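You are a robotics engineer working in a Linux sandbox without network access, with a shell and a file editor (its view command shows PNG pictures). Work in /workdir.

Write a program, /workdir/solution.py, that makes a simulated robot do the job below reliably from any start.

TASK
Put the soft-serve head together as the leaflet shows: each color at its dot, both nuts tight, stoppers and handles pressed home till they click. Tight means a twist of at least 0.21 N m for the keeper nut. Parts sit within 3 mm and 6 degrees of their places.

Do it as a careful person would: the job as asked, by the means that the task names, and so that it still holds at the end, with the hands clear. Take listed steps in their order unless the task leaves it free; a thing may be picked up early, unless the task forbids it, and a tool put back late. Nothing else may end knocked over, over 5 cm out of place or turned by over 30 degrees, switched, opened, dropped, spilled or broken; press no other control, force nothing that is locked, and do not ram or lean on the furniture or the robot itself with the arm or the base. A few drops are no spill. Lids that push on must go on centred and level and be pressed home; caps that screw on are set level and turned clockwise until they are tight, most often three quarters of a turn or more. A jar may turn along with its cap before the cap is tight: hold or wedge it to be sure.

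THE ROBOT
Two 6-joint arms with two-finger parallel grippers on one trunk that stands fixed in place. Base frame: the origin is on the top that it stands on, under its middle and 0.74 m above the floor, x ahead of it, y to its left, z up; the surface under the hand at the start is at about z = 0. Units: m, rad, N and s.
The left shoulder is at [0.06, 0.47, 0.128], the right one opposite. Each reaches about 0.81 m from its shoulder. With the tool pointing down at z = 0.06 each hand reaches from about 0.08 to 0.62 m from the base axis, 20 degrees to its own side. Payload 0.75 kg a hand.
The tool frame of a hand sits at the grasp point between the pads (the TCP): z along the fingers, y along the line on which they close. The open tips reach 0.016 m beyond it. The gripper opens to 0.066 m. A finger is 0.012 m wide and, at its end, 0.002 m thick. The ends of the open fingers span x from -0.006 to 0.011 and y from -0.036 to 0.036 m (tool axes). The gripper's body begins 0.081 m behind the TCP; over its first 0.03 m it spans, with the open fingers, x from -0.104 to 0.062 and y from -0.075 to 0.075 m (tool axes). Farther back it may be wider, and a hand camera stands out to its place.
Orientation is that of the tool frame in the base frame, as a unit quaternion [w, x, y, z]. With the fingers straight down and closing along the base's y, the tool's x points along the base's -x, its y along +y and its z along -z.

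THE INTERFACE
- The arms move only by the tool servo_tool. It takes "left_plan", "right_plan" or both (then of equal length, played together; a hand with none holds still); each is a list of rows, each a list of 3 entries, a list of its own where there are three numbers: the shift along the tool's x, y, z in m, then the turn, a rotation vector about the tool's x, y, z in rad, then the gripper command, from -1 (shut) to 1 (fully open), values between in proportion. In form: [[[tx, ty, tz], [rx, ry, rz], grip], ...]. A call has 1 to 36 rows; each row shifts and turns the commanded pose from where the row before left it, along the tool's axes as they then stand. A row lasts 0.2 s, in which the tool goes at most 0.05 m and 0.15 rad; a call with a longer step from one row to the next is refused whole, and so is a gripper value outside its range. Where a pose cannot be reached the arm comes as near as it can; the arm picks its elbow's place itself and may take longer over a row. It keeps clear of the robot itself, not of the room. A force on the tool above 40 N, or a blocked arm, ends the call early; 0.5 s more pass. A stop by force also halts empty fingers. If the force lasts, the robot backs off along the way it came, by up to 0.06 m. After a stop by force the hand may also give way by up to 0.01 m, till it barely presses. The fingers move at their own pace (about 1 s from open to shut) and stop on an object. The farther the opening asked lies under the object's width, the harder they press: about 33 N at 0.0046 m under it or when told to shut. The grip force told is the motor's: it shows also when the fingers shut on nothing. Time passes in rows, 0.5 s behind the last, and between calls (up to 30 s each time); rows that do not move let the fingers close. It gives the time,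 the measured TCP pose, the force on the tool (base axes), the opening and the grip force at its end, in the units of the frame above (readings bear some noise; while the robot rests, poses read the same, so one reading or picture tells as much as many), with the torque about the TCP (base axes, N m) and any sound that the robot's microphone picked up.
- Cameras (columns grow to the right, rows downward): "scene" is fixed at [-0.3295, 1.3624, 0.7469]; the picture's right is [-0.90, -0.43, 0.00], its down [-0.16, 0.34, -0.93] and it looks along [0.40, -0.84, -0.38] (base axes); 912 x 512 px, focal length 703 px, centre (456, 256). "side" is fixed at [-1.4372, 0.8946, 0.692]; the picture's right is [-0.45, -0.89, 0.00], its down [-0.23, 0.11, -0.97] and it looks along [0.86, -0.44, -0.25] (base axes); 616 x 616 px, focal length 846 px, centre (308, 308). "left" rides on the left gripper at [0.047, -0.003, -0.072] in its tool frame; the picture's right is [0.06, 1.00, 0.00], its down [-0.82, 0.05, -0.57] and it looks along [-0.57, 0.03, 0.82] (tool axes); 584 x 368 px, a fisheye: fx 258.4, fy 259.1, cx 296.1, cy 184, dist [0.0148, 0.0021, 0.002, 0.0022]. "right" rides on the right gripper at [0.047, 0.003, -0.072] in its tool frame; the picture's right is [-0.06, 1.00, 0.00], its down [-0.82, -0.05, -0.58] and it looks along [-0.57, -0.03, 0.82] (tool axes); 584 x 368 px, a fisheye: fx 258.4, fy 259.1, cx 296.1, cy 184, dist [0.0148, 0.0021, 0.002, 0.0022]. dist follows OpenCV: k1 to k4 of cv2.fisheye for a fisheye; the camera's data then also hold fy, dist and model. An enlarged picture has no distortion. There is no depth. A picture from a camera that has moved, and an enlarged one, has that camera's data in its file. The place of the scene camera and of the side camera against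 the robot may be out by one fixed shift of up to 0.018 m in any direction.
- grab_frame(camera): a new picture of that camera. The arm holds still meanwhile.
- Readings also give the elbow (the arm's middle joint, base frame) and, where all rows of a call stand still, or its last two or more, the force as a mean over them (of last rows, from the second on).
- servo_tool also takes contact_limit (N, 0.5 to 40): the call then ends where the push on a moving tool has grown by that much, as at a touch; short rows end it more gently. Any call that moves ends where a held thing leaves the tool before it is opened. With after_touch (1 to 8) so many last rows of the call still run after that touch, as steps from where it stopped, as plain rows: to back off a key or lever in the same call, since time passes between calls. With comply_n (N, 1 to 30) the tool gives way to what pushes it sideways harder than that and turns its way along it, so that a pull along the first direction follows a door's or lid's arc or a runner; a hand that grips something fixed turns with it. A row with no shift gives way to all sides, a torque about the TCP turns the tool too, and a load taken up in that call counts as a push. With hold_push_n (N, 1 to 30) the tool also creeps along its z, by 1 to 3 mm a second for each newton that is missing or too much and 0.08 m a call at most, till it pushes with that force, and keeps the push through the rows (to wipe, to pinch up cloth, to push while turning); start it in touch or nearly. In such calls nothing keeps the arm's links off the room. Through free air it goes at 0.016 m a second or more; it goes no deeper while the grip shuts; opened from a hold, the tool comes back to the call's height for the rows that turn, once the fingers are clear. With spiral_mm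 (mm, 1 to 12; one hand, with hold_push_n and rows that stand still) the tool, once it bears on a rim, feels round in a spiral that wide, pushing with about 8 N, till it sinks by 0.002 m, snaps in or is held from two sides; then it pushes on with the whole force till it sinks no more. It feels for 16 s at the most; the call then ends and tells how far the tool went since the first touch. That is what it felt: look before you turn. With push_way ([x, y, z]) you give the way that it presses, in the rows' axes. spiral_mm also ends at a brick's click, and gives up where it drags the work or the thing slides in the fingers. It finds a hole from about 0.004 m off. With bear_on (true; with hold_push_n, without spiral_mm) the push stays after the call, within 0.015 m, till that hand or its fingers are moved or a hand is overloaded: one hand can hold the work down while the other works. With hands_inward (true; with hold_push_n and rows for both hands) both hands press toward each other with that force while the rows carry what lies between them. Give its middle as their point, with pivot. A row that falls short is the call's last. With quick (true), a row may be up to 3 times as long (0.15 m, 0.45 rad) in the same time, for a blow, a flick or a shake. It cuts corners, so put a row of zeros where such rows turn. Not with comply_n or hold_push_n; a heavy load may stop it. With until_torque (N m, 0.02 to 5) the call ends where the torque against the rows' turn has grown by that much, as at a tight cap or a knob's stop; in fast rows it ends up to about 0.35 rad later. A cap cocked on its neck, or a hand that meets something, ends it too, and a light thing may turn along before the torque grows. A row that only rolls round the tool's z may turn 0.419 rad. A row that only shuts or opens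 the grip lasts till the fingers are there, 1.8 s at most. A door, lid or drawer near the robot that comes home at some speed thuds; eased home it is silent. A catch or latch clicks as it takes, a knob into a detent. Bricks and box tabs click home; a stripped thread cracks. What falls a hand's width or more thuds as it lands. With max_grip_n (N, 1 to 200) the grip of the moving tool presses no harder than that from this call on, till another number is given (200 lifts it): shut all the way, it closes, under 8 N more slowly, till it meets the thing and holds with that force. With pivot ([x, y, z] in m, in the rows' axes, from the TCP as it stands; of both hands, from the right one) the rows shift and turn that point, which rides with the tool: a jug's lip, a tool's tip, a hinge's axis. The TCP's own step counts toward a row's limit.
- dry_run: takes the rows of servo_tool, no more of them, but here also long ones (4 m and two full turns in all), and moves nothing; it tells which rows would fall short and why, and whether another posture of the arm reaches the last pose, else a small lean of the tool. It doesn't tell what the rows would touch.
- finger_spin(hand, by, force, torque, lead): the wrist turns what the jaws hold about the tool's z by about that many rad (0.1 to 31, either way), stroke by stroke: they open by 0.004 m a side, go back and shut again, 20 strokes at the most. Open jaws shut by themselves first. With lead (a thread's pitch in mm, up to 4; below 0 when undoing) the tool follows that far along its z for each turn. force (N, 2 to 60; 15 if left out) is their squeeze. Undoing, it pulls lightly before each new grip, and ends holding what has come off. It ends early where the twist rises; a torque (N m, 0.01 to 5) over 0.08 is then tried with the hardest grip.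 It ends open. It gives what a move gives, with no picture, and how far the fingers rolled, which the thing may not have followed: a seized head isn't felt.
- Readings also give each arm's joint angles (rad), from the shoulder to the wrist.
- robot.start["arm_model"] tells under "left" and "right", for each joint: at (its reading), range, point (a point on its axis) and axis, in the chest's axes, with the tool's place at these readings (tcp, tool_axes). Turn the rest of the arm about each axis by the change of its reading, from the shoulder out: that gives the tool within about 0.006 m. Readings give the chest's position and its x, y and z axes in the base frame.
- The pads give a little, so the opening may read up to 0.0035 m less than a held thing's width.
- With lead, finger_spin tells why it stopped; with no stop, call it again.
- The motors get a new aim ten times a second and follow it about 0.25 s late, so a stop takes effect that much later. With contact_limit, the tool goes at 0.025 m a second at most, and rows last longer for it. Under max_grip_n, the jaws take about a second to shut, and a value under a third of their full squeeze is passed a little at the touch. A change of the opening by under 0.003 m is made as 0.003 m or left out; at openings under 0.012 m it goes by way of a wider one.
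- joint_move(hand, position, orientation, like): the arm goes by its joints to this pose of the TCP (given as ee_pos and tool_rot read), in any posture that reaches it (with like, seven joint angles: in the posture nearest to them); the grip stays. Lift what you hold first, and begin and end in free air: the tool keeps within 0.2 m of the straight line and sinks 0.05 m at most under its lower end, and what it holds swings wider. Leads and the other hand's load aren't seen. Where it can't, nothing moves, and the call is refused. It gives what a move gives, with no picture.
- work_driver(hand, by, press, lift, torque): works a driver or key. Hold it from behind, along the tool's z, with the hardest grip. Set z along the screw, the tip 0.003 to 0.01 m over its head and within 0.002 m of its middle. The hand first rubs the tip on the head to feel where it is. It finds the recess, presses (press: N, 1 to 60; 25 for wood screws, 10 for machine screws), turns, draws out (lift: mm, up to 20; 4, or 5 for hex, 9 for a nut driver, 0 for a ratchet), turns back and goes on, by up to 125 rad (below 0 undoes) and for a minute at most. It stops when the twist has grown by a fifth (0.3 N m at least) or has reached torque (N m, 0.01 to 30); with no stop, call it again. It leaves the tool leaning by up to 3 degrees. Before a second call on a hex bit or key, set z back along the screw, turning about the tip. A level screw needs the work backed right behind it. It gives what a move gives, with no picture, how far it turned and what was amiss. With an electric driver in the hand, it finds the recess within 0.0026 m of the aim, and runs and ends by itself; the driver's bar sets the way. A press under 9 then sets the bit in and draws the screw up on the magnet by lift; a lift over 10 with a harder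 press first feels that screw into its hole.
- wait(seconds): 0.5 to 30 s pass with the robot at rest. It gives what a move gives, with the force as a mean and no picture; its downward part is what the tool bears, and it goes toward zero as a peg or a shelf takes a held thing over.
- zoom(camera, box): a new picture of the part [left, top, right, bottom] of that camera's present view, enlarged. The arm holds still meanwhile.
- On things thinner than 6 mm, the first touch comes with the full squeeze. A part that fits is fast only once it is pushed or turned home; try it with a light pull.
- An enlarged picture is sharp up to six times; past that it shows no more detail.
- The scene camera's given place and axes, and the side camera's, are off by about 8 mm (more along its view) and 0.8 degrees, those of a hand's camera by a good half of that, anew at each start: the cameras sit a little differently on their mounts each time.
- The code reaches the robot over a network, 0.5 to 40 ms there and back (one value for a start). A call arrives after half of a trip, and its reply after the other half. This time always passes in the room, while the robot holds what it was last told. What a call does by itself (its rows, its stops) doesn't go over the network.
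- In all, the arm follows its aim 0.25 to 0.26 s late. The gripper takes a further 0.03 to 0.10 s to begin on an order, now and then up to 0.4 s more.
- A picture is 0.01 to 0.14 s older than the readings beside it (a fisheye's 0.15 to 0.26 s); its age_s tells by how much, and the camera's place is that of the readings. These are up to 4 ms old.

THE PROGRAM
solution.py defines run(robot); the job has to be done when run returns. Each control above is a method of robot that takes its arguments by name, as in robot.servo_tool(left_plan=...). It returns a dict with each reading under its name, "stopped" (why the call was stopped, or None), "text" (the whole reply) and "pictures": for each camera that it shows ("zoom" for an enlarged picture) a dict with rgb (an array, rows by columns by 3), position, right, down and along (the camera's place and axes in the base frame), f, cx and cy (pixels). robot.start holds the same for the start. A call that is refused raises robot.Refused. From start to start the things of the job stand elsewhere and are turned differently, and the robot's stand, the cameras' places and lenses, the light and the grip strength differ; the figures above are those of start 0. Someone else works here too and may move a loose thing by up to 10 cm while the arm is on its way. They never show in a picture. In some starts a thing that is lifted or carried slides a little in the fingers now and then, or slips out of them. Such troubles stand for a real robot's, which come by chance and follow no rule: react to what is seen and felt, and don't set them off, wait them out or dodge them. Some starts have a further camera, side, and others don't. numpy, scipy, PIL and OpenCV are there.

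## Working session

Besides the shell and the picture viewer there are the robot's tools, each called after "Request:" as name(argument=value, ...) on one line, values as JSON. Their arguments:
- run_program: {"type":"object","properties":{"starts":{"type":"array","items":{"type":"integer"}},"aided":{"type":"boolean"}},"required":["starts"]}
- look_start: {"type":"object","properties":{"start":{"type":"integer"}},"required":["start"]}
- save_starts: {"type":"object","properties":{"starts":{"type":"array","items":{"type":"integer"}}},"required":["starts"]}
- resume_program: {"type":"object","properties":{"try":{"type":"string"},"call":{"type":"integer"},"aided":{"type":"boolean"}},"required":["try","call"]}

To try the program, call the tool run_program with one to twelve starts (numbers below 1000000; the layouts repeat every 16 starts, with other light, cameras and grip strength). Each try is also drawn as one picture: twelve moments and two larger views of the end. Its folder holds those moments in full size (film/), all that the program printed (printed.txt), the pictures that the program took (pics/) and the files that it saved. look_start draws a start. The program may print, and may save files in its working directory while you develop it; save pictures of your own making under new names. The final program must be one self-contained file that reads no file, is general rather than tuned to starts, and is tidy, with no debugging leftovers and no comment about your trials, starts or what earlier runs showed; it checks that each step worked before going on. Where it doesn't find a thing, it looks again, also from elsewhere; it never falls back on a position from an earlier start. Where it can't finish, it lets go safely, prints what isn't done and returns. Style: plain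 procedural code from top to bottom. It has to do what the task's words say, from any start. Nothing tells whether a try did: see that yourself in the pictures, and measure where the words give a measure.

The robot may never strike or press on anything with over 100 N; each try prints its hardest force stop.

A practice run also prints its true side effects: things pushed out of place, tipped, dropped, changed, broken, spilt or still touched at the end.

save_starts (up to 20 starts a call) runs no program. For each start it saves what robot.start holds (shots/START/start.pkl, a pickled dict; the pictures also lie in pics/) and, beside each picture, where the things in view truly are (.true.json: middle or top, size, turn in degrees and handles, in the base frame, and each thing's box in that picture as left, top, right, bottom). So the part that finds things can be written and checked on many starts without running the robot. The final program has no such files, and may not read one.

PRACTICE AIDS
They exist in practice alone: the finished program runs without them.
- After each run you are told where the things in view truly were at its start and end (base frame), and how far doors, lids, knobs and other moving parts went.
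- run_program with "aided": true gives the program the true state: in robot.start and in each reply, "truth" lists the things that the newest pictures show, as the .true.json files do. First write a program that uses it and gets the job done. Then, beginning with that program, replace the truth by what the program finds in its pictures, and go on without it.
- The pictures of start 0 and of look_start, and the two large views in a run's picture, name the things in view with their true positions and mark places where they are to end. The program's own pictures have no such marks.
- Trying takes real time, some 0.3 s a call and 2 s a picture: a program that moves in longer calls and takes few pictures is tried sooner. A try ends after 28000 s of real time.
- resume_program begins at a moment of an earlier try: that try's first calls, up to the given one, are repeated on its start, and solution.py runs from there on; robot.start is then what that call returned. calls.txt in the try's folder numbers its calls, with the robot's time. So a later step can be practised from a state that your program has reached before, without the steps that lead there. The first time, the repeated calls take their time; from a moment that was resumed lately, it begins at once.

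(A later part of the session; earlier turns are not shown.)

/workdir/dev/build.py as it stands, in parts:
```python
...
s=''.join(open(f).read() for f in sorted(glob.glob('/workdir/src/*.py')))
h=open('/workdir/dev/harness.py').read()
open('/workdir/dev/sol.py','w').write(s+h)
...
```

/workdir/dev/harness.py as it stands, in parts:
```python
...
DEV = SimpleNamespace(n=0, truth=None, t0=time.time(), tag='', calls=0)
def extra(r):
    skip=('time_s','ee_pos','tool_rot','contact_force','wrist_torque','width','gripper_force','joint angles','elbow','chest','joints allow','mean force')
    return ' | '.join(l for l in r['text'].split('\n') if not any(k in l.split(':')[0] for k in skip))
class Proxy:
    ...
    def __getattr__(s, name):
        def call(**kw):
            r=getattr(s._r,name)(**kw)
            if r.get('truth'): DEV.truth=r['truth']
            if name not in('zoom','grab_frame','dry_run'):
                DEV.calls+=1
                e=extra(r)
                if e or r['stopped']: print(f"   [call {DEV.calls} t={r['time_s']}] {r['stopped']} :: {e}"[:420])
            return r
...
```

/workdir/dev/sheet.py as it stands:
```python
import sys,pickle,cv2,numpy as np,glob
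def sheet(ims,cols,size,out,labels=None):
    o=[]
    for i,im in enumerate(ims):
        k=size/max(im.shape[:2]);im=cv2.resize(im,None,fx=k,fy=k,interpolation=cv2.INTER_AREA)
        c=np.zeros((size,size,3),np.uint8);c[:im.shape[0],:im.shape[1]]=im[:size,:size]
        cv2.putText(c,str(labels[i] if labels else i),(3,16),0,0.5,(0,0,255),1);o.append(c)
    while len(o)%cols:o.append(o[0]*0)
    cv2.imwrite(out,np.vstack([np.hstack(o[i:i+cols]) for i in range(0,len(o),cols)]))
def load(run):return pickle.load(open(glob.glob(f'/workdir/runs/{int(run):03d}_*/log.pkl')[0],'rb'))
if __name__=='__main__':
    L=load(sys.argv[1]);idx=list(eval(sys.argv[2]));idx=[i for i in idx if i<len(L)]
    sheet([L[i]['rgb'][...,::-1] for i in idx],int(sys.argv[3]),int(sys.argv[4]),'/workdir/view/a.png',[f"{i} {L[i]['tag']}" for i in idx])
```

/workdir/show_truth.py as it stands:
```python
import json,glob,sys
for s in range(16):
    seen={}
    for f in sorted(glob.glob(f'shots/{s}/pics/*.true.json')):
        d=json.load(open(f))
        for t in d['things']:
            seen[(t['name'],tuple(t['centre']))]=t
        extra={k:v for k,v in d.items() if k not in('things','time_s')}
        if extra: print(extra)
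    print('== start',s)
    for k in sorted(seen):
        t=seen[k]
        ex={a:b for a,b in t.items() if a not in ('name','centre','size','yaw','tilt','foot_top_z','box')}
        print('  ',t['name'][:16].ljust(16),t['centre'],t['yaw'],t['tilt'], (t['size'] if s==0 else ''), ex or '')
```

```bash
cd /workdir
head -c 2500 runs/008_start6/printed.txt; echo; grep -l "stops so far\|out of reach" runs/008*/printed.txt
python3 - <<'E'
import re
s=open('/workdir/dev/harness.py').read()
s=s.replace("'joints allow','mean force')","'joints allow','mean force','head pan')")
s=s.replace('def extra(r):','''def log(*a):
    with open('log.txt','a') as f: f.write(' '.join(str(x) for x in a)+'\\n')
def extra(r):''').replace("""print(f"   [call""","""log(f"   [call""")
open('/workdir/dev/harness.py','w').write(s)
E
```

```text
right True 8
   [call 10 t=33.9] stopped in row 21 (right hand): the arm was blocked; the commanded pose is now the measured one :: stops so far: 1 | stopped in row 21 (right hand): the arm was blocked; the commanded pose is now the measured one
   [call 11 t=37.0] None :: stops so far: 1
   [call 12 t=41.0] None :: stops so far: 1
   [call 13 t=43.8] None :: stops so far: 1
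   [call 14 t=48.4] None :: stops so far: 1
   [call 15 t=50.9] None :: stops so far: 1
   [call 16 t=53.0] None :: stops so far: 1
   [call 17 t=57.4] None :: stops so far: 1
   [call 18 t=60.7] None :: stops so far: 1
left True 16
   [call 19 t=63.5] None :: stops so far: 1
head [ 0.2781  0.0515  0.      0.      0.     -0.0031]
   [call 20 t=65.5] None :: stops so far: 1
   [call 21 t=67.7] None :: stops so far: 1
   [call 22 t=69.7] None :: stops so far: 1
   [call 23 t=71.6] None :: stops so far: 1
   [call 24 t=75.2] None :: stops so far: 1
   [call 25 t=79.0] None :: stops so far: 1
   [call 26 t=82.6] None :: stops so far: 1
   [call 27 t=86.4] None :: stops so far: 1
   [call 28 t=91.0] None :: stops so far: 1
   [call 29 t=94.8] None :: stops so far: 1
   [call 30 t=97.8] None :: stops so far: 1
   [call 31 t=101.6] None :: stops so far: 1
   [call 32 t=106.1] None :: stops so far: 1
   [call 33 t=109.9] None :: stops so far: 1
   [call 34 t=112.9] None :: stops so far: 1
   [call 35 t=113.7] None :: right hand out of reach, approached as far as the arm can: row 1 (row 1: joint 3, 5 at its end (1 is at the shoulder); short by 0.041 m and 0.105 rad) | stops so far: 1
   [call 36 t=114.6] None :: right hand out of reach, approached as far as the arm can: row 1 (row 1: the arm is stretched; short by 0.028 m and 0.07 rad) | stops so far: 1
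   [call 37 t=117.3] stopped in row 7 (right hand): the arm was blocked; the commanded pose is now the measured one :: stops so far: 2 | stopped in row 7 (right hand): the arm was blocked; the commanded pose is now the measured one
   [call 38 t=118.1] None :: right hand out of reach, approached as far as the arm can: row 1 (row 1: joint 3, 5 at its end (1 is at the shoulder); short by 0.041 m and 0.087 rad) | stops so far: 2
   [call 39 t=118.8] None :: right hand out of reach, approached as far as the arm can: row 1 (row 1: joint 3, 5 at its end (1 is at the shoulder); short by 0.012 m and 0.07 rad) | stops so far: 2
   [call 40 t=119.9] None :: right hand out of reach, approached as far as the arm can: row 1 (row 1: the arm is stretched; shor
runs/008_start6/printed.txt
```

View /workdir/runs/008_start6/film.png

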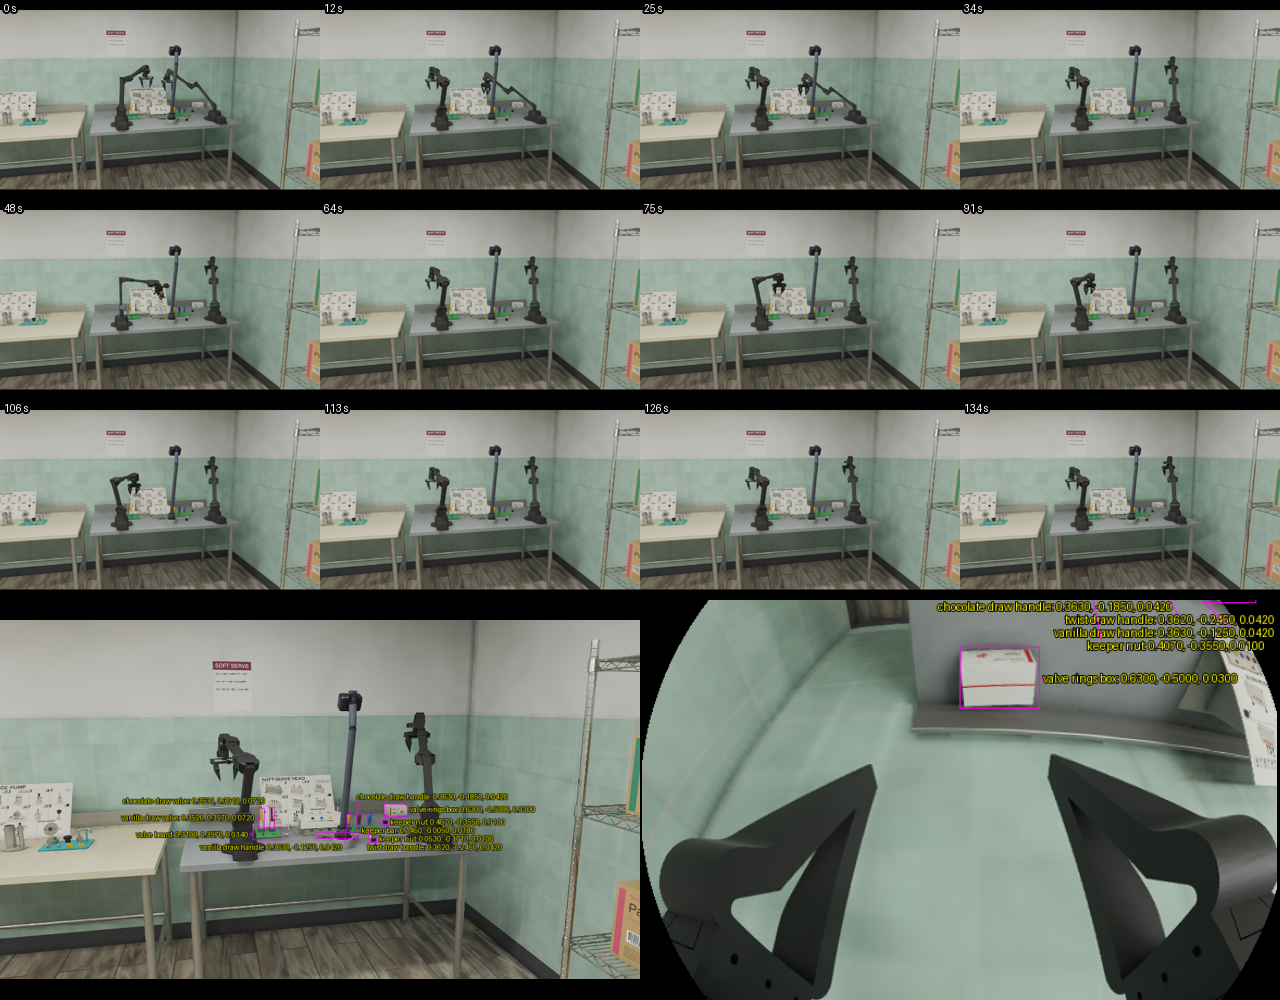

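```bash
cd /workdir; ls; wc -l src/*.py dev/*.py exp/*.py
```

```text
dev
exp
pics
runs
shots
show_truth.py
solution.py
src
start0
view
# Notes (persist across compaction / restarts; files >40MB vanish on restart)
Leaflet order: 2 stoppers (rear ledge) -> 3 valves (at dots; brown +y, blue mid, yellow -y) -> 3 springs on stems -> bar -> 2 nuts -> 3 handles.
Head frame: origin on table under middle bore, x to rear. top z=.110, block x+-.028,y+-.112, bores y=0,+-.048 r=.0144; ledge z=.100 to x=.066, holes (.048,+-.062) r=.0063;
 posts y=+-.098 shoulder z=.142, stud top .164; dots on front face z=.0887; block bottom .035.
Arm: commands persist (rows relative to last command). Error = const joint offsets + camera mount (resid .2mm). Friction hysteresis ~1mm horiz, 3mm z; 2-3 corrections give ~.6mm.
Zoom of hand cam = pinhole 584x584 crop, box must lie in picture. Runs are parallel, about real time. Layout = start%16 (hand start poses vary).
Source in src/*.py, `python3 dev/build.py [experiment.py]` concatenates to solution.py (experiment adds dev/harness.py).
   30 src/00_header.py
  115 src/10_geometry.py
   76 src/20_motion.py
  235 src/30_camera.py
   26 dev/ba0.py
   55 dev/ba1.py
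    6 dev/build.py
   30 dev/cal1.py
   35 dev/harness.py
   20 dev/id1.py
   88 dev/rb.py
   13 dev/sheet.py
  489 dev/sol.py
   11 dev/tools.py
   25 exp/collect.py
 1254 total
```

```bash
cd /workdir; cat src/00_header.py src/10_geometry.py src/20_motion.py
```

```text
"""Puts the soft-serve head together in the leaflet's order: stoppers, valves, springs, bar, nuts, handles."""
from types import SimpleNamespace

import cv2
import numpy as np
from numpy.linalg import inv, norm
from scipy.optimize import least_squares
from scipy.spatial.transform import Rotation

X, Y, Z = np.eye(3)

# The arms
SIDE = {'left': 1, 'right': -1}
UPPER_ARM, FOREARM, HAND_LENGTH, ELBOW_BEND = 0.30585, 0.3, 0.1997, 0.19595
JOINT_LOW = np.array([-2.6, -1.5, 0.40, -2.2, 0.25, -2.98])
JOINT_HIGH = np.array([2.6, 1.15, 2.85, 2.2, 2.12, 2.98])
OPEN = 0.066
# How uncertain each arm is at the start: joint zeros, base shift, camera shift and camera turn
ERROR_SIZE = np.array([0.01] * 3 + [0.04] * 3 + [0.002] * 3 + [0.004] * 3 + [0.007] * 3)
WIDE = [110, 0, 480, 190]  # the part of a hand camera's view that the fingers leave free

# The head, in its own frame: origin on the table under the middle bore, x to the rear
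HEAD_TOP, LEDGE_TOP, SHOULDER_TOP, STUD_TOP = 0.110, 0.100, 0.142, 0.164
BORES = (0.048, 0.0, -0.048)
STUDS = (0.098, -0.098)
PORTS = ((0.048, 0.062), (0.048, -0.062))

arms = {}
world = SimpleNamespace()
rng = np.random.default_rng(0)


# ---------------------------------------------------------------- geometry

def unit(v):
    return v / (np.linalg.norm(v, axis=-1, keepdims=True) + 1e-12)


def turn(rotvec):
    """Rotation matrices of rotation vectors, with any leading dimensions."""
    rotvec = np.array(rotvec, float)
    return Rotation.from_rotvec(rotvec.reshape(-1, 3)).as_matrix().reshape(rotvec.shape + (3,))


def about(axis, angle):
    return turn(np.multiply.outer(angle, axis))


def frame(rot=np.eye(3), at=(0.0, 0.0, 0.0)):
    rot, at = np.asarray(rot, float), np.asarray(at, float)
    out = np.zeros(np.broadcast_shapes(rot.shape[:-2], at.shape[:-1]) + (4, 4))
    out[..., :3, :3], out[..., :3, 3], out[..., 3, 3] = rot, at, 1.0
    return out


def shifted(pose, by):
    return frame(at=by) @ pose


def from_vector(v):
    v = np.asarray(v, float)
    return frame(turn(v[..., 3:]), v[..., :3])


def to_vector(pose):
    rotvec = Rotation.from_matrix(pose[..., :3, :3].reshape(-1, 3, 3)).as_rotvec()
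    return np.concatenate([pose[..., :3, 3], rotvec.reshape(pose.shape[:-2] + (3,))], -1)


def place(pose, points):
    """Points given in a frame (or in many frames), in that frame's parent."""
    return np.asarray(points, float) @ np.swapaxes(pose[..., :3, :3], -1, -2) + pose[..., None, :3, 3]


def spot(pose, point):
    return pose[..., :3, :3] @ np.asarray(point, float) + pose[..., :3, 3]


def upright(x, y, z=0.0, yaw=0.0):
    return frame(about(Z, yaw), np.stack(np.broadcast_arrays(x, y, z), -1))


def hand_pose(at, heading, lean):
    """Fingers down and leaning toward a heading; a positive lean lowers the camera's side."""
    return frame(about(Z, heading) @ about(Y, np.pi - np.asarray(lean, float)), at)


def grid(*axes):
    return [a.ravel() for a in np.meshgrid(*axes, indexing='ij')]


# ---------------------------------------------------------------- kinematics

def shoulder(hand):
    return np.array([0.06, 0.47 * SIDE[hand], 0.128])


def arm_points(hand, q):
    """Elbow, wrist and tool pose at joint angles q (any leading dimensions)."""
    base = about(Z, q[..., 0])
    elbow = shoulder(hand) + UPPER_ARM * (base @ about(Y, q[..., 1] + ELBOW_BEND))[..., 2]
    rot = base @ about(Y, q[..., 1] + q[..., 2])
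    wrist = elbow + FOREARM * rot[..., 2]
    rot = rot @ about(Z, q[..., 3]) @ about(Y, q[..., 4]) @ about(Z, q[..., 5])
    return elbow, wrist, frame(rot, wrist + HAND_LENGTH * rot[..., 2])


def forward(hand, q):
    return arm_points(hand, q)[2]


def inverse(hand, pose):
    """Joint angles, elbow up, for tool poses; beyond reach the arm is stretched toward them."""
    w = pose[..., :3, 3] - HAND_LENGTH * pose[..., :3, 2] - shoulder(hand)
    d = np.linalg.norm(w, axis=-1)
    pitch = np.arctan2(np.hypot(w[..., 0], w[..., 1]), w[..., 2])
    upper = pitch - np.arccos(np.clip((UPPER_ARM**2 + d * d - FOREARM**2) / (2 * UPPER_ARM * d), -1, 1))
    fore = pitch + np.arccos(np.clip((FOREARM**2 + d * d - UPPER_ARM**2) / (2 * FOREARM * d), -1, 1))
    waist = np.arctan2(w[..., 1], w[..., 0])
    r = np.swapaxes(about(Z, waist) @ about(Y, fore), -1, -2) @ pose[..., :3, :3]
    return np.stack([waist, upper - ELBOW_BEND, fore - upper + ELBOW_BEND, np.arctan2(r[..., 1, 2], r[..., 0, 2]),
                     np.arccos(np.clip(r[..., 2, 2], -1, 1)), np.arctan2(r[..., 2, 1], -r[..., 2, 0])], -1)


def joint_room(q):
    """How far the nearest joint is from the end of its useful range; negative outside it."""
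    return np.minimum(q - JOINT_LOW, JOINT_HIGH - q).min(-1)


def jacobian(hand, q):
    here, moved = forward(hand, q), forward(hand, q + 1e-5 * np.eye(6))
    spin = Rotation.from_matrix(moved[:, :3, :3] @ here[:3, :3].T).as_rotvec()
    return np.hstack([moved[:, :3, 3] - here[:3, 3], spin]).T / 1e-5


def true_pose(hand, q, errors=None):
    """Where the tool really is when the motors read q."""
    errors = arms[hand].errors if errors is None else errors
    return shifted(forward(hand, q + errors[:6]), errors[6:9])


def joints_for(hand, pose):
    """What the motors read when the tool really is at this pose."""
    errors = arms[hand].errors
    return inverse(hand, shifted(pose, -errors[6:9])) - errors[:6]


# ---------------------------------------------------------------- moving

def note(reply):
    """Keeps the readings of a reply."""
    for hand, arm in arms.items():
        w, x, y, z = reply[hand + '_tool_rot']
        arm.read = frame(Rotation.from_quat([x, y, z, w]).as_matrix(), reply[hand + '_ee_pos'])
        arm.q = inverse(hand, arm.read)
        arm.width = reply[hand + '_width']
        arm.force = np.array(reply.get(hand + '_mean force', reply[hand + '_contact_force']))
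        arm.torque = np.array(reply[hand + '_wrist_torque'])
    world.reply = reply
    return reply


def tool(hand):
    return true_pose(hand, arms[hand].q)


def play(hand, poses, **options):
    """Sends the commanded pose through poses (as the motors read them), one row each."""
    arm = arms[hand]
    for first in range(0, len(poses), 36):
        chunk = np.array([arm.command, *poses[first:first + 36]])
        grip = float(np.clip(2 * arm.opening / OPEN - 1, -1, 1))
        rows = [[step[:3].tolist(), step[3:].tolist(), grip] for step in to_vector(inv(chunk[:-1]) @ chunk[1:])]
        note(world.robot.servo_tool(**{hand + '_plan': rows}, **options))
        arm.command = chunk[-1]
        if world.reply['stopped']:
            arm.command = arm.read
            return False
    return True


def straight(start, end, step=0.04):
    shift, spin = end[:3, 3] - start[:3, 3], to_vector(inv(start) @ end)[3:]
    count = int(max(1, np.ceil(norm(shift) / step), np.ceil(norm(spin) / 0.14)))
    part = np.arange(1, count + 1)[:, None] / count
    return list(frame(start[:3, :3] @ turn(part * spin), start[:3, 3] + part * shift))


def joint_rows(hand, route):
    """Tool poses, a row apart, along straight lines in joint space."""
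    rows = []
    for a, b in zip(route, route[1:]):
        fine = forward(hand, np.linspace(a, b, 41))
        steps = to_vector(inv(fine[:-1]) @ fine[1:])
        cost = np.maximum(norm(steps[:, :3], axis=1) / 0.044, norm(steps[:, 3:], axis=1) / 0.135)
        along = np.r_[0, np.cumsum(cost + 1e-9)]
        part = np.interp(np.linspace(0, along[-1], int(along[-1]) + 2)[1:], along, np.linspace(0, 1, 41))
        rows += list(forward(hand, a + part[:, None] * (b - a)))
    return rows


def slide(hand, pose, step=0.04, rest=0, **options):
    """Takes the tool along a straight line to a true pose."""
    end = forward(hand, joints_for(hand, pose))
    return play(hand, straight(arms[hand].command, end, step) + [end] * rest, **options)


def nudge(hand, by, step=0.04, rest=0, **options):
    end = shifted(arms[hand].command, by)
    return play(hand, straight(arms[hand].command, end, step) + [end] * rest, **options)


def set_fingers(hand, opening, **options):
    arms[hand].opening = opening
    return play(hand, [arms[hand].command] * 2, **options)


def swing(hand, route, rest=0):
    """Takes the arm through joint angles."""
    rows = joint_rows(hand, [inverse(hand, arms[hand].command), *route])
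    return play(hand, rows + rows[-1:] * rest)
```

```bash
cd /workdir; cat src/30_camera.py; cat dev/harness.py dev/build.py dev/tools.py; cat exp/collect.py
```

```text
# ---------------------------------------------------------------- pictures

def camera_mount(hand, errors=None):
    errors = arms[hand].errors if errors is None else errors
    return arms[hand].mount @ from_vector(errors[9:15])


def camera(hand):
    return tool(hand) @ camera_mount(hand)


def camera_of(view):
    return true_pose(view.hand, view.q) @ camera_mount(view.hand)


def snap(hand, box=WIDE):
    """An undistorted picture of a part of a hand camera's view."""
    picture = world.robot.zoom(camera=hand, box=[float(edge) for edge in box])['pictures']['zoom']
    view = SimpleNamespace(hand=hand, q=arms[hand].q, width=arms[hand].width, rgb=picture['rgb'], f=picture['f'],
                           centre=np.array([picture['cx'], picture['cy']]) - 0.5)
    view.smooth = cv2.GaussianBlur(view.rgb.astype(np.float32), (0, 0), 0.8)
    view.camera = camera_of(view)
    return view


def snap_at(hand, points, margin):
    """An enlarged picture that holds these points and a margin (in m) around them."""
    lens = arms[hand].lens
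    local = place(inv(camera(hand)), points)
    off_axis = np.arccos(unit(local)[:, 2:])
    pixels = np.array([lens['cx'], lens['cy']]) + lens['f'] * off_axis * unit(local[:, :2])
    pad = max(margin * lens['f'] / norm(local, axis=1).min(), 30)
    size = np.array(lens['rgb'].shape[1::-1])
    low, high = np.clip(pixels.min(0) - pad, 0, size - 40), np.clip(pixels.max(0) + pad, 40, size)
    return snap(hand, [*low, *high])


def project(view, points, camera=None):
    camera = view.camera if camera is None else camera
    local = (points - camera[:3, 3]) @ camera[:3, :3]
    return view.centre + view.f * local[..., :2] / np.maximum(local[..., 2:], 1e-3)


def rays(view, pixels):
    local = (np.asarray(pixels, float) - view.centre) / view.f
    return unit(np.concatenate([local, np.ones_like(local[..., :1])], -1)) @ view.camera[:3, :3].T


def on_level(view, pixels, height):
    way = rays(view, pixels)
    return view.camera[:3, 3] + way * (height - view.camera[2, 3]) / np.minimum(way[..., 2:], -1e-3)


def sample(image, pixels, outside=np.nan):
    """Interpolated values of a float image at a two-dimensional array of pixels."""
    pixels = np.clip(pixels, -9, 9999).astype(np.float32)
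    return cv2.remap(image, pixels[..., 0], pixels[..., 1], cv2.INTER_LINEAR, borderValue=(outside,) * 3)


def find_edges(view, pixels, normals, reach, signed):
    """The strongest edge within reach of each pixel along its normal; signed edges go from bright to dark."""
    steps = np.arange(-reach - 1.5, reach + 1.6, 0.5)
    profile = sample(view.smooth, pixels[:, None] + steps[:, None] * normals[:, None])
    change = np.nan_to_num(profile[:, :-4] - profile[:, 4:])
    strength = change.mean(2) if signed else norm(change, axis=2) / np.sqrt(3)
    best, each = strength[:, 1:-1].argmax(1) + 1, np.arange(len(pixels))
    before, peak, after = (strength[each, best + k] for k in (-1, 0, 1))
    offset = steps[2:-2][best] + 0.25 * np.clip((before - after) / (before - 2 * peak + after - 1e-6), -2, 2)
    return pixels + offset[:, None] * normals, (peak > 7) & (peak >= before) & (peak >= after)


def fit_outline(views, outline, pose, spread, reaches, signed=False):
    """Moves a pose till its outline lies on the pictures' edges.

    outline(view, pose) gives points, tangents and outward normals in the thing's own frame; spread is how
    far each of the six coordinates is expected to be off. Also gives the share of points that found an edge.
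    """
    start, step = pose, np.zeros(6)
    for reach in reaches:
        found, count = [], 0
        for view in views:
            points, tangents, outward = outline(view, pose)
            pixels = project(view, place(pose, points))
            keep = np.all((pixels > 2) & (pixels < len(view.rgb) - 3), axis=1)
            if keep.any():
                points, tangents, outward, pixels = points[keep], tangents[keep], outward[keep], pixels[keep]
                normals = unit(project(view, place(pose, points + 1e-4 * tangents)) - pixels)[:, ::-1] * [1, -1]
                way = ((project(view, place(pose, points + 1e-4 * outward)) - pixels) * normals).sum(1)
                normals[way < 0] *= -1
                edges, good = find_edges(view, pixels, normals, reach, signed)
                found.append((view, points[good], edges[good], normals[good]))
                count += len(points)

        def misses(step):
            moved = start @ from_vector(step)
            return np.concatenate([np.zeros(0)] + [((project(view, place(moved, points)) - edges) * normals).sum(1)
                                                   for view, points, edges, normals in found])

        for _ in range(4):
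            miss = misses(step)
            slope = np.stack([(misses(step + 1e-6 * k) - miss) / 1e-6 for k in np.eye(6)], 1)
            weight = 1 / (1 + (miss / (0.2 * reach)) ** 2) / (0.5 * reach) ** 2
            pull = 1 / np.square(spread)
            step = step - np.linalg.solve(slope.T * weight @ slope + np.diag(pull), slope.T @ (weight * miss) + pull * step)
        pose = start @ from_vector(step)
    return pose, (np.abs(misses(step)) < 0.4 * reaches[-1]).sum() / max(count, 20)


def circle_outline(centre, radius, count):
    """A level circle whose normals point to its middle."""
    angle = np.arange(count) * 2 * np.pi / count
    radial = np.stack([np.cos(angle), np.sin(angle), 0 * angle], 1)
    return np.stack([centre + radius * radial, np.cross(Z, radial), -radial])


def line_outline(start, end, outward, count):
    points = np.array(start) + np.linspace(0.04, 0.96, count)[:, None] * np.subtract(end, start)
    return np.stack(np.broadcast_arrays(points, unit(np.subtract(end, start)), outward))


# ---------------------------------------------------------------- the head, and calibration on it

def head_outline(view, pose):
    pieces = [circle_outline([0, y, HEAD_TOP], 0.0144, 30) for y in BORES]
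    pieces += [circle_outline([x, y, LEDGE_TOP], 0.0063, 16) for x, y in PORTS]
    for side in (1, -1):
        y = 0.112 * side
        pieces += [line_outline([-0.028, y, HEAD_TOP], [0.028, y, HEAD_TOP], side * Y, 12),
                   line_outline([0.033, y, LEDGE_TOP], [0.066, y, LEDGE_TOP], side * Y, 8)]
    for x, z in ((-0.028, HEAD_TOP), (0.028, HEAD_TOP), (0.066, LEDGE_TOP)):
        pieces.append(line_outline([x, -0.112, z], [x, 0.112, z], np.sign(x) * X, 30))
    return np.concatenate(pieces, 1)


def match_head(view):
    """The head's rough pose, from a template of its white top with the dark bores."""
    cell = 0.002
    x, y = np.meshgrid(np.arange(0.05, 0.68, cell), np.arange(-0.42, 0.42, cell), indexing='ij')
    top = sample(view.smooth.min(2), project(view, np.stack([x, y, 0 * x + HEAD_TOP], -1)), 100.0)
    a, b = np.meshgrid(*[np.arange(-65, 66) * cell] * 2, indexing='ij')
    best = (-1, None)
    for yaw in np.radians(np.arange(-45, 46, 3)):
        u, v = a * np.cos(yaw) + b * np.sin(yaw), b * np.cos(yaw) - a * np.sin(yaw)
        holes = np.any([np.hypot(u, v - y) < 0.0144 for y in BORES], 0)
        white = (np.abs(u - 0.019) < 0.047) & (np.abs(v) < 0.112) & ~holes
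        template = np.zeros(a.shape)
        for region, weight in ((white, 1), (holes, -0.6), ((np.abs(u - 0.025) < 0.053) & (np.abs(v) < 0.124) & ~white & ~holes, -0.4)):
            template[region] = weight / region.sum()
        score = cv2.filter2D(top, -1, template.astype(np.float32))
        at = np.unravel_index(score.argmax(), score.shape)
        if score[at] > best[0]:
            best = (score[at], upright(x[at], y[at], 0, yaw))
    return best[1]


def sight_head(view, guesses):
    """Measures the head's pose in a picture and keeps it for the calibration."""
    spread = [0.03] * 3 + [0.1] * 3
    pose, share = max((fit_outline([view], head_outline, guess, spread, (10, 7, 5, 3, 2, 2), signed=True)
                       for guess in guesses), key=lambda fit: fit[1])
    if share < 0.55:
        return False
    world.sightings.append((view.hand, view.q, inv(view.camera) @ pose))
    return True


def calibrate():
    """Finds the head's pose and both arms' errors that explain all sightings of the head."""
    def unpack(x):
        return upright(x[0], x[1], 0, x[2]), dict(zip(SIDE, x[3:].reshape(2, -1) * ERROR_SIZE))

    def misses(x):
        head, errors = unpack(x)
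        out = [x[3:]]
        for hand in SIDE:
            mine = [sighting for sighting in world.sightings if sighting[0] == hand]
            if mine:
                q, seen = np.array([s[1] for s in mine]), np.array([s[2] for s in mine])
                top = frame(at=HEAD_TOP * Z)
                miss = to_vector(inv(head @ top) @ true_pose(hand, q, errors[hand]) @ camera_mount(hand, errors[hand]) @ seen @ top)
                out.append((miss / [0.0003, 0.0003, 0.0004, 0.003, 0.003, 0.0015]).ravel())
        return np.concatenate(out)

    yaw = np.arctan2(world.head[1, 0], world.head[0, 0])
    start = np.r_[world.head[:2, 3], yaw, np.concatenate([arms[hand].errors / ERROR_SIZE for hand in SIDE])]
    world.head, errors = unpack(least_squares(misses, start, loss='soft_l1', f_scale=2.0, x_scale='jac').x)
    for hand in SIDE:
        arms[hand].errors = errors[hand]


def viewing_poses(target, distance, heading, lean, roll):
    """Tool poses whose camera has the target in the free part of its view."""
    rot = hand_pose(np.zeros(3), heading, lean)[..., :3, :3] @ about(Z, roll)
    sight = rot @ unit(np.array([-0.15, 0, 1]))
    return frame(rot, target - np.asarray(distance)[..., None] * sight - rot @ [0.047, 0, -0.072])


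def heading_to(hand, point):
    away = np.asarray(point)[:2] - shoulder(hand)[:2]
    return np.arctan2(away[1], away[0])


def park(hand):
    swing(hand, [joints_for(hand, hand_pose([0.27, 0.53 * SIDE[hand], 0.32], 0.2 * SIDE[hand], 0.0))])


def learn_arm(hand):
    """Looks at the head from very different postures, to learn where the tool and its camera really are."""
    for distance, aside, lean, roll in ((0.33, 0.0, 0.6, 0.0), (0.24, -0.5, 0.45, 1.2), (0.22, 0.0, 0.35, 2.5),
                                        (0.22, 0.7, 0.7, 1.0), (0.20, 0.0, 0.3, -0.2), (0.22, -0.7, 0.7, -1.0),
                                        (0.23, 0.0, 0.4, -2.5), (0.30, 0.4, 0.9, -0.9)):
        target = spot(world.head, [0.015, 0, HEAD_TOP])
        poses = viewing_poses(target, distance, heading_to(hand, target) + aside, lean + np.arange(0, 0.5, 0.05), roll)
        q = joints_for(hand, poses)
        usable = np.flatnonzero((joint_room(q) > 0.05) & (poses[:, 2, 3] > 0.205))
        if len(usable):
            swing(hand, [q[usable[0]]], rest=2)
            view = snap(hand)
            known = sum(sighting[0] == hand for sighting in world.sightings) > 3
            if (known and sight_head(view, [world.head])) or sight_head(view, [match_head(view), world.head]):
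                calibrate()
    return sum(sighting[0] == hand for sighting in world.sightings) >= 4


def begin(robot):
    world.robot, world.sightings, world.head = robot, [], upright(0.34, 0.02)
    for hand in SIDE:
        arms[hand] = SimpleNamespace(errors=np.zeros(len(ERROR_SIZE)), opening=OPEN, lens=robot.start['pictures'][hand])
    note(robot.start)
    for arm in arms.values():
        axes = np.array([arm.lens[key] for key in ('right', 'down', 'along')]).T
        arm.mount = inv(arm.read) @ frame(Rotation.from_matrix(axes).as_matrix(), arm.lens['position'])
        arm.command = arm.read


# ======== DEV HARNESS ========
import pickle, time, os, traceback
np.set_printoptions(precision=4, suppress=True, linewidth=200)
DEV = SimpleNamespace(n=0, truth=None, t0=time.time(), tag='', calls=0)
def log(*a):
    with open('log.txt','a') as f: f.write(' '.join(str(x) for x in a)+'\n')
def extra(r):
    skip=('time_s','ee_pos','tool_rot','contact_force','wrist_torque','width','gripper_force','joint angles','elbow','chest','joints allow','mean force','head pan')
    return ' | '.join(l for l in r['text'].split('\n') if not any(k in l.split(':')[0] for k in skip))
class Proxy:
    def __init__(s, robot): s._r=robot; s.start=robot.start; s.Refused=robot.Refused; DEV.truth=robot.start.get('truth')
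    def __getattr__(s, name):
        def call(**kw):
            r=getattr(s._r,name)(**kw)
            if r.get('truth'): DEV.truth=r['truth']
            if name not in('zoom','grab_frame','dry_run'):
                DEV.calls+=1
                e=extra(r)
                if e or r['stopped']: log(f"   [call {DEV.calls} t={r['time_s']}] {r['stopped']} :: {e}"[:420])
            return r
        return call
_snap=snap
def snap(hand, box=WIDE):
    v=_snap(hand,box); os.makedirs('v',exist_ok=True); v.n=DEV.n; DEV.n+=1
    d={k:x for k,x in vars(v).items() if k not in('smooth','rgb')}
    d.update(png=cv2.imencode('.jpg',v.rgb[...,::-1],[cv2.IMWRITE_JPEG_QUALITY,98,cv2.IMWRITE_JPEG_SAMPLING_FACTOR,cv2.IMWRITE_JPEG_SAMPLING_FACTOR_444])[1],truth=DEV.truth,tag=DEV.tag,call=DEV.calls,tool=tool(hand),head=world.head,held=getattr(arms[hand],'held',None))
    pickle.dump(d,open(f'v/{v.n:04d}.pkl','wb')); return v
def save_state(name='state'):
    pickle.dump((arms,{k:v for k,v in vars(world).items() if k not in('robot',)},DEV.calls),open(name+'.pkl','wb'))
def load_state(path,robot=None):
    a,w,DEV.calls=pickle.load(open(path,'rb')); arms.clear(); arms.update(a); vars(world).update(w); world.robot=robot
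def load_view(path):
    d=pickle.load(open(path,'rb')); v=SimpleNamespace(**d); v.rgb=np.ascontiguousarray(cv2.imdecode(v.png,1)[...,::-1]); v.smooth=cv2.GaussianBlur(v.rgb.astype(np.float32),(0,0),0.8); return v
import sys,glob
s=''.join(open(f).read() for f in sorted(glob.glob('/workdir/src/*.py')))
h=open('/workdir/dev/harness.py').read()
open('/workdir/dev/sol.py','w').write(s+h)
if len(sys.argv)>1: s+=h+'\n\n'+open(sys.argv[1]).read()
open('/workdir/solution.py','w').write(s); compile(s,'solution.py','exec'); print(s.count('\n'),'lines')
import sys,glob; sys.path.insert(0,'/workdir/dev')
from sol import *
from sheet import sheet
def rundir(run,start=None): return sorted(glob.glob(f'/workdir/runs/{int(run):03d}_start{"*" if start is None else start}'))[0]
def views(run,start=None,idx=None):
    fs=sorted(glob.glob(rundir(run,start)+'/v/*.pkl'))
    return [load_view(f) for i,f in enumerate(fs) if idx is None or i in idx]
def show(ims,cols,size,labels=None): sheet([np.ascontiguousarray(i[...,::-1]) for i in ims],cols,size,'/workdir/view/a.png',labels)
if __name__=='__main__':
    V=views(sys.argv[1],sys.argv[2],set(eval(sys.argv[3])))
    show([v.rgb for v in V],int(sys.argv[4]),int(sys.argv[5]),[f'{v.n} {str(v.tag)[:22]}' for v in V])
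def run(robot):
    T0=robot.start['truth']
    begin(Proxy(robot))
    park('left'); 
    for hand in ('right','left'):
        DEV.tag='cal'; print(hand,learn_arm(hand),len(world.sightings)); park(hand)
    print('head',to_vector(world.head))
    save_state()
    for hand in SIDE:
        s=SIDE[hand]; DEV.tag='survey'
        for x,y in ((0.42,0.42),(0.44,0.18),(0.24,0.28),(0.17,0.08)):
            t=np.array([x,y*s,0]); P=viewing_poses(t,0.40,heading_to(hand,t),np.arange(0,.5,.05),0); q=joints_for(hand,P); ok=np.flatnonzero(joint_room(q)>0.05)
            swing(hand,[q[ok[0]]],rest=2); snap(hand)
        for t in T0:
            c=np.array(t['centre'])
            if any(k in t['name'] for k in ('board','rest','leaflet')) or (c[1]>-0.0)!=(s>0): continue
            DEV.tag=t['name']; DEV.target=t
            for aside in (0.9,-0.9):
                lean,roll,dist=grid(np.arange(.3,.7,.1),[0,.5,-.5],[.27,.30,.34])
                P=viewing_poses(c,dist,heading_to(hand,c)+aside,lean,roll-aside*0); q=joints_for(hand,P)
                low=place(P,[[0,0,.016],[-.12,0,-.11],[.06,0,-.07],[0,.08,-.065],[0,-.08,-.065]])
                ok=np.flatnonzero((joint_room(q)>0.05)&(low[...,2].min(1)>.19)&(low[...,0].max(1)<.5))
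                if len(ok):
                    swing(hand,[q[ok[0]]],rest=2); DEV.tag=(t['name'],t['centre']); snap_at(hand,c[None],max(t['size'])/2+.025)
        park(hand)
```

View /workdir/start0/pics/000_scene.png

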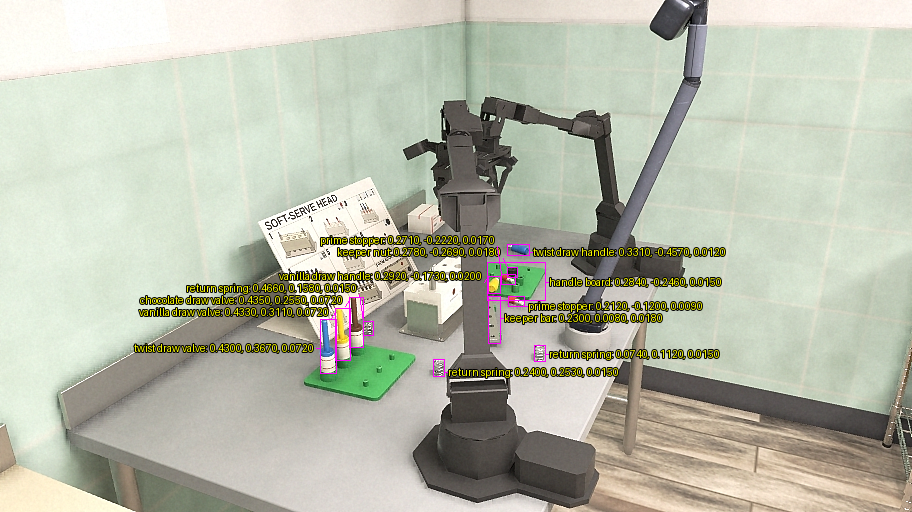

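```bash
cd /workdir; python3 show_truth.py | cut -c1-400 | head -70; python3 dev/tools.py 8 0 "range(16,52)" 6 300
```

```text
== start 0
   bar rest         [0.23, 0.008, 0.007] -63.0 0 [0.154, 0.044, 0.014] 
   chocolate draw h [0.447, -0.299, 0.012] -32.0 87 [0.026, 0.026, 0.067] 
   chocolate draw v [0.435, 0.255, 0.072] -87.0 0 [0.028, 0.028, 0.128] 
   handle board     [0.284, -0.246, 0.015] -84.0 0 [0.2, 0.17, 0.029] 
   keeper bar       [0.23, 0.008, 0.018] -63.0 0 [0.224, 0.03, 0.008] 
   keeper nut       [0.278, -0.269, 0.018] 151.0 0 [0.028, 0.028, 0.02] 
   keeper nut       [0.413, -0.392, 0.01] 25.0 0 [0.028, 0.028, 0.02] 
   prime stopper    [0.212, -0.12, 0.009] -102.0 90 [0.018, 0.018, 0.04] 
   prime stopper    [0.271, -0.222, 0.017] 59.0 90 [0.018, 0.018, 0.04] 
   return spring    [0.074, 0.112, 0.015] 5.0 0 [0.022, 0.022, 0.029] 
   return spring    [0.24, 0.253, 0.015] -50.0 0 [0.022, 0.022, 0.029] 
   return spring    [0.466, 0.158, 0.015] -120.0 0 [0.022, 0.022, 0.029] 
   twist draw handl [0.331, -0.457, 0.012] -95.0 87 [0.026, 0.026, 0.067] 
   twist draw valve [0.43, 0.367, 0.072] -87.0 0 [0.028, 0.028, 0.128] 
   vanilla draw han [0.292, -0.173, 0.02] 0.0 87 [0.026, 0.026, 0.067] 
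   vanilla draw val [0.433, 0.311, 0.072] -87.0 0 [0.028, 0.028, 0.128] 
== start 1
   bar rest         [0.19, 0.145, 0.007] -87.0 0  
   chocolate draw h [0.443, -0.242, 0.02] -55.0 87  
   chocolate draw v [0.406, 0.276, 0.072] -113.0 0  
   keeper bar       [0.19, 0.145, 0.018] -87.0 0  
   keeper nut       [0.216, -0.26, 0.01] 144.0 0  
   keeper nut       [0.342, -0.225, 0.018] -102.0 0  
   prime stopper    [0.234, -0.022, 0.009] -91.0 90  
   prime stopper    [0.244, -0.189, 0.009] -153.0 90  
   return spring    [0.112, 0.265, 0.015] -80.0 0  
   return spring    [0.179, 0.292, 0.015] 133.0 0  
   return spring    [0.448, 0.066, 0.015] 76.0 0  
   twist draw handl [0.521, -0.28, 0.012] 39.0 87  
   twist draw valve [0.45, 0.379, 0.072] -113.0 0  
   valve board      [0.39, 0.344, 0.014] -113.0 0  
   vanilla draw han [0.389, -0.054, 0.012] -79.0 87  
   vanilla draw val [0.428, 0.327, 0.072] -113.0 0  
== start 2
   chocolate draw h [0.332, -0.225, 0.042] -90.0 0  
   chocolate draw v [0.359, 0.222, 0.072] -102.0 0  
   keeper bar       [0.175, 0.029, 0.018] -70.0 0  
   keeper nut       [0.115, -0.229, 0.01] -141.0 0  
   keeper nut       [0.342, -0.378, 0.01] 28.0 0  
   prime stopper    [0.085, -0.091, 0.009] 43.0 90  
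   prime stopper    [0.152, -0.132, 0.009] -118.0 90  
   return spring    [0.153, 0.201, 0.015] -156.0 0  
   return spring    [0.165, 0.247, 0.015] 3.0 0  
   return spring    [0.215, 0.447, 0.015] 1.0 0  
   soft-serve head  [0.516, -0.075, 0.133] -98.0 0  
   twist draw handl [0.239, -0.404, 0.012] -94.0 87  
   twist draw valve [0.382, 0.332, 0.072] -102.0 0  
   valve board      [0.329, 0.286, 0.014] -102.0 0  
   vanilla draw han [0.291, -0.192, 0.02] -133.0 87  
   vanilla draw val [0.371, 0.277, 0.072] -102.0 0  
== start 3
   bar rest         [0.184, 0.04, 0.007] -89.0 0  
   chocolate draw h [0.376, -0.31, 0.02] -175.0 87  
   chocolate draw v [0.4, 0.223, 0.072] -92.0 0  
   keeper bar       [0.184, 0.04, 0.018] -89.0 0  
   keeper nut       [0.128, -0.212, 0.01] -167.0 0  
   keeper nut       [0.258, -0.302, 0.01] -3.0 0  
   prime stopper    [0.21, -0.203, 0.009] 48.0 90  
   prime stopper    [0.22, -0.137, 0.009] 34.0 90  
   return spring    [0.249, 0.07, 0.015] -135.0 0  
   return spring    [0.282, -0.072, 0.017] 104.0 15  
   return spring    [0.289, 0.412, 0.015] -28.0 0  
   twist draw handl [0.427, -0.402, 0.019] 27.0 85  
   twist draw valve [0.404, 0.335, 0.072] -92.0 0  
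   valve board      [0.36, 0.281, 0.014] -92.0 0  
   vanilla draw han [0.362, -0.176, 0.012] -115.0 87  
   vanilla draw val [0.402, 0.279, 0.072] -92.0 0  
== start 4
   bar rest         [0.211, 0.041, 0.007] -94.0 0  
```

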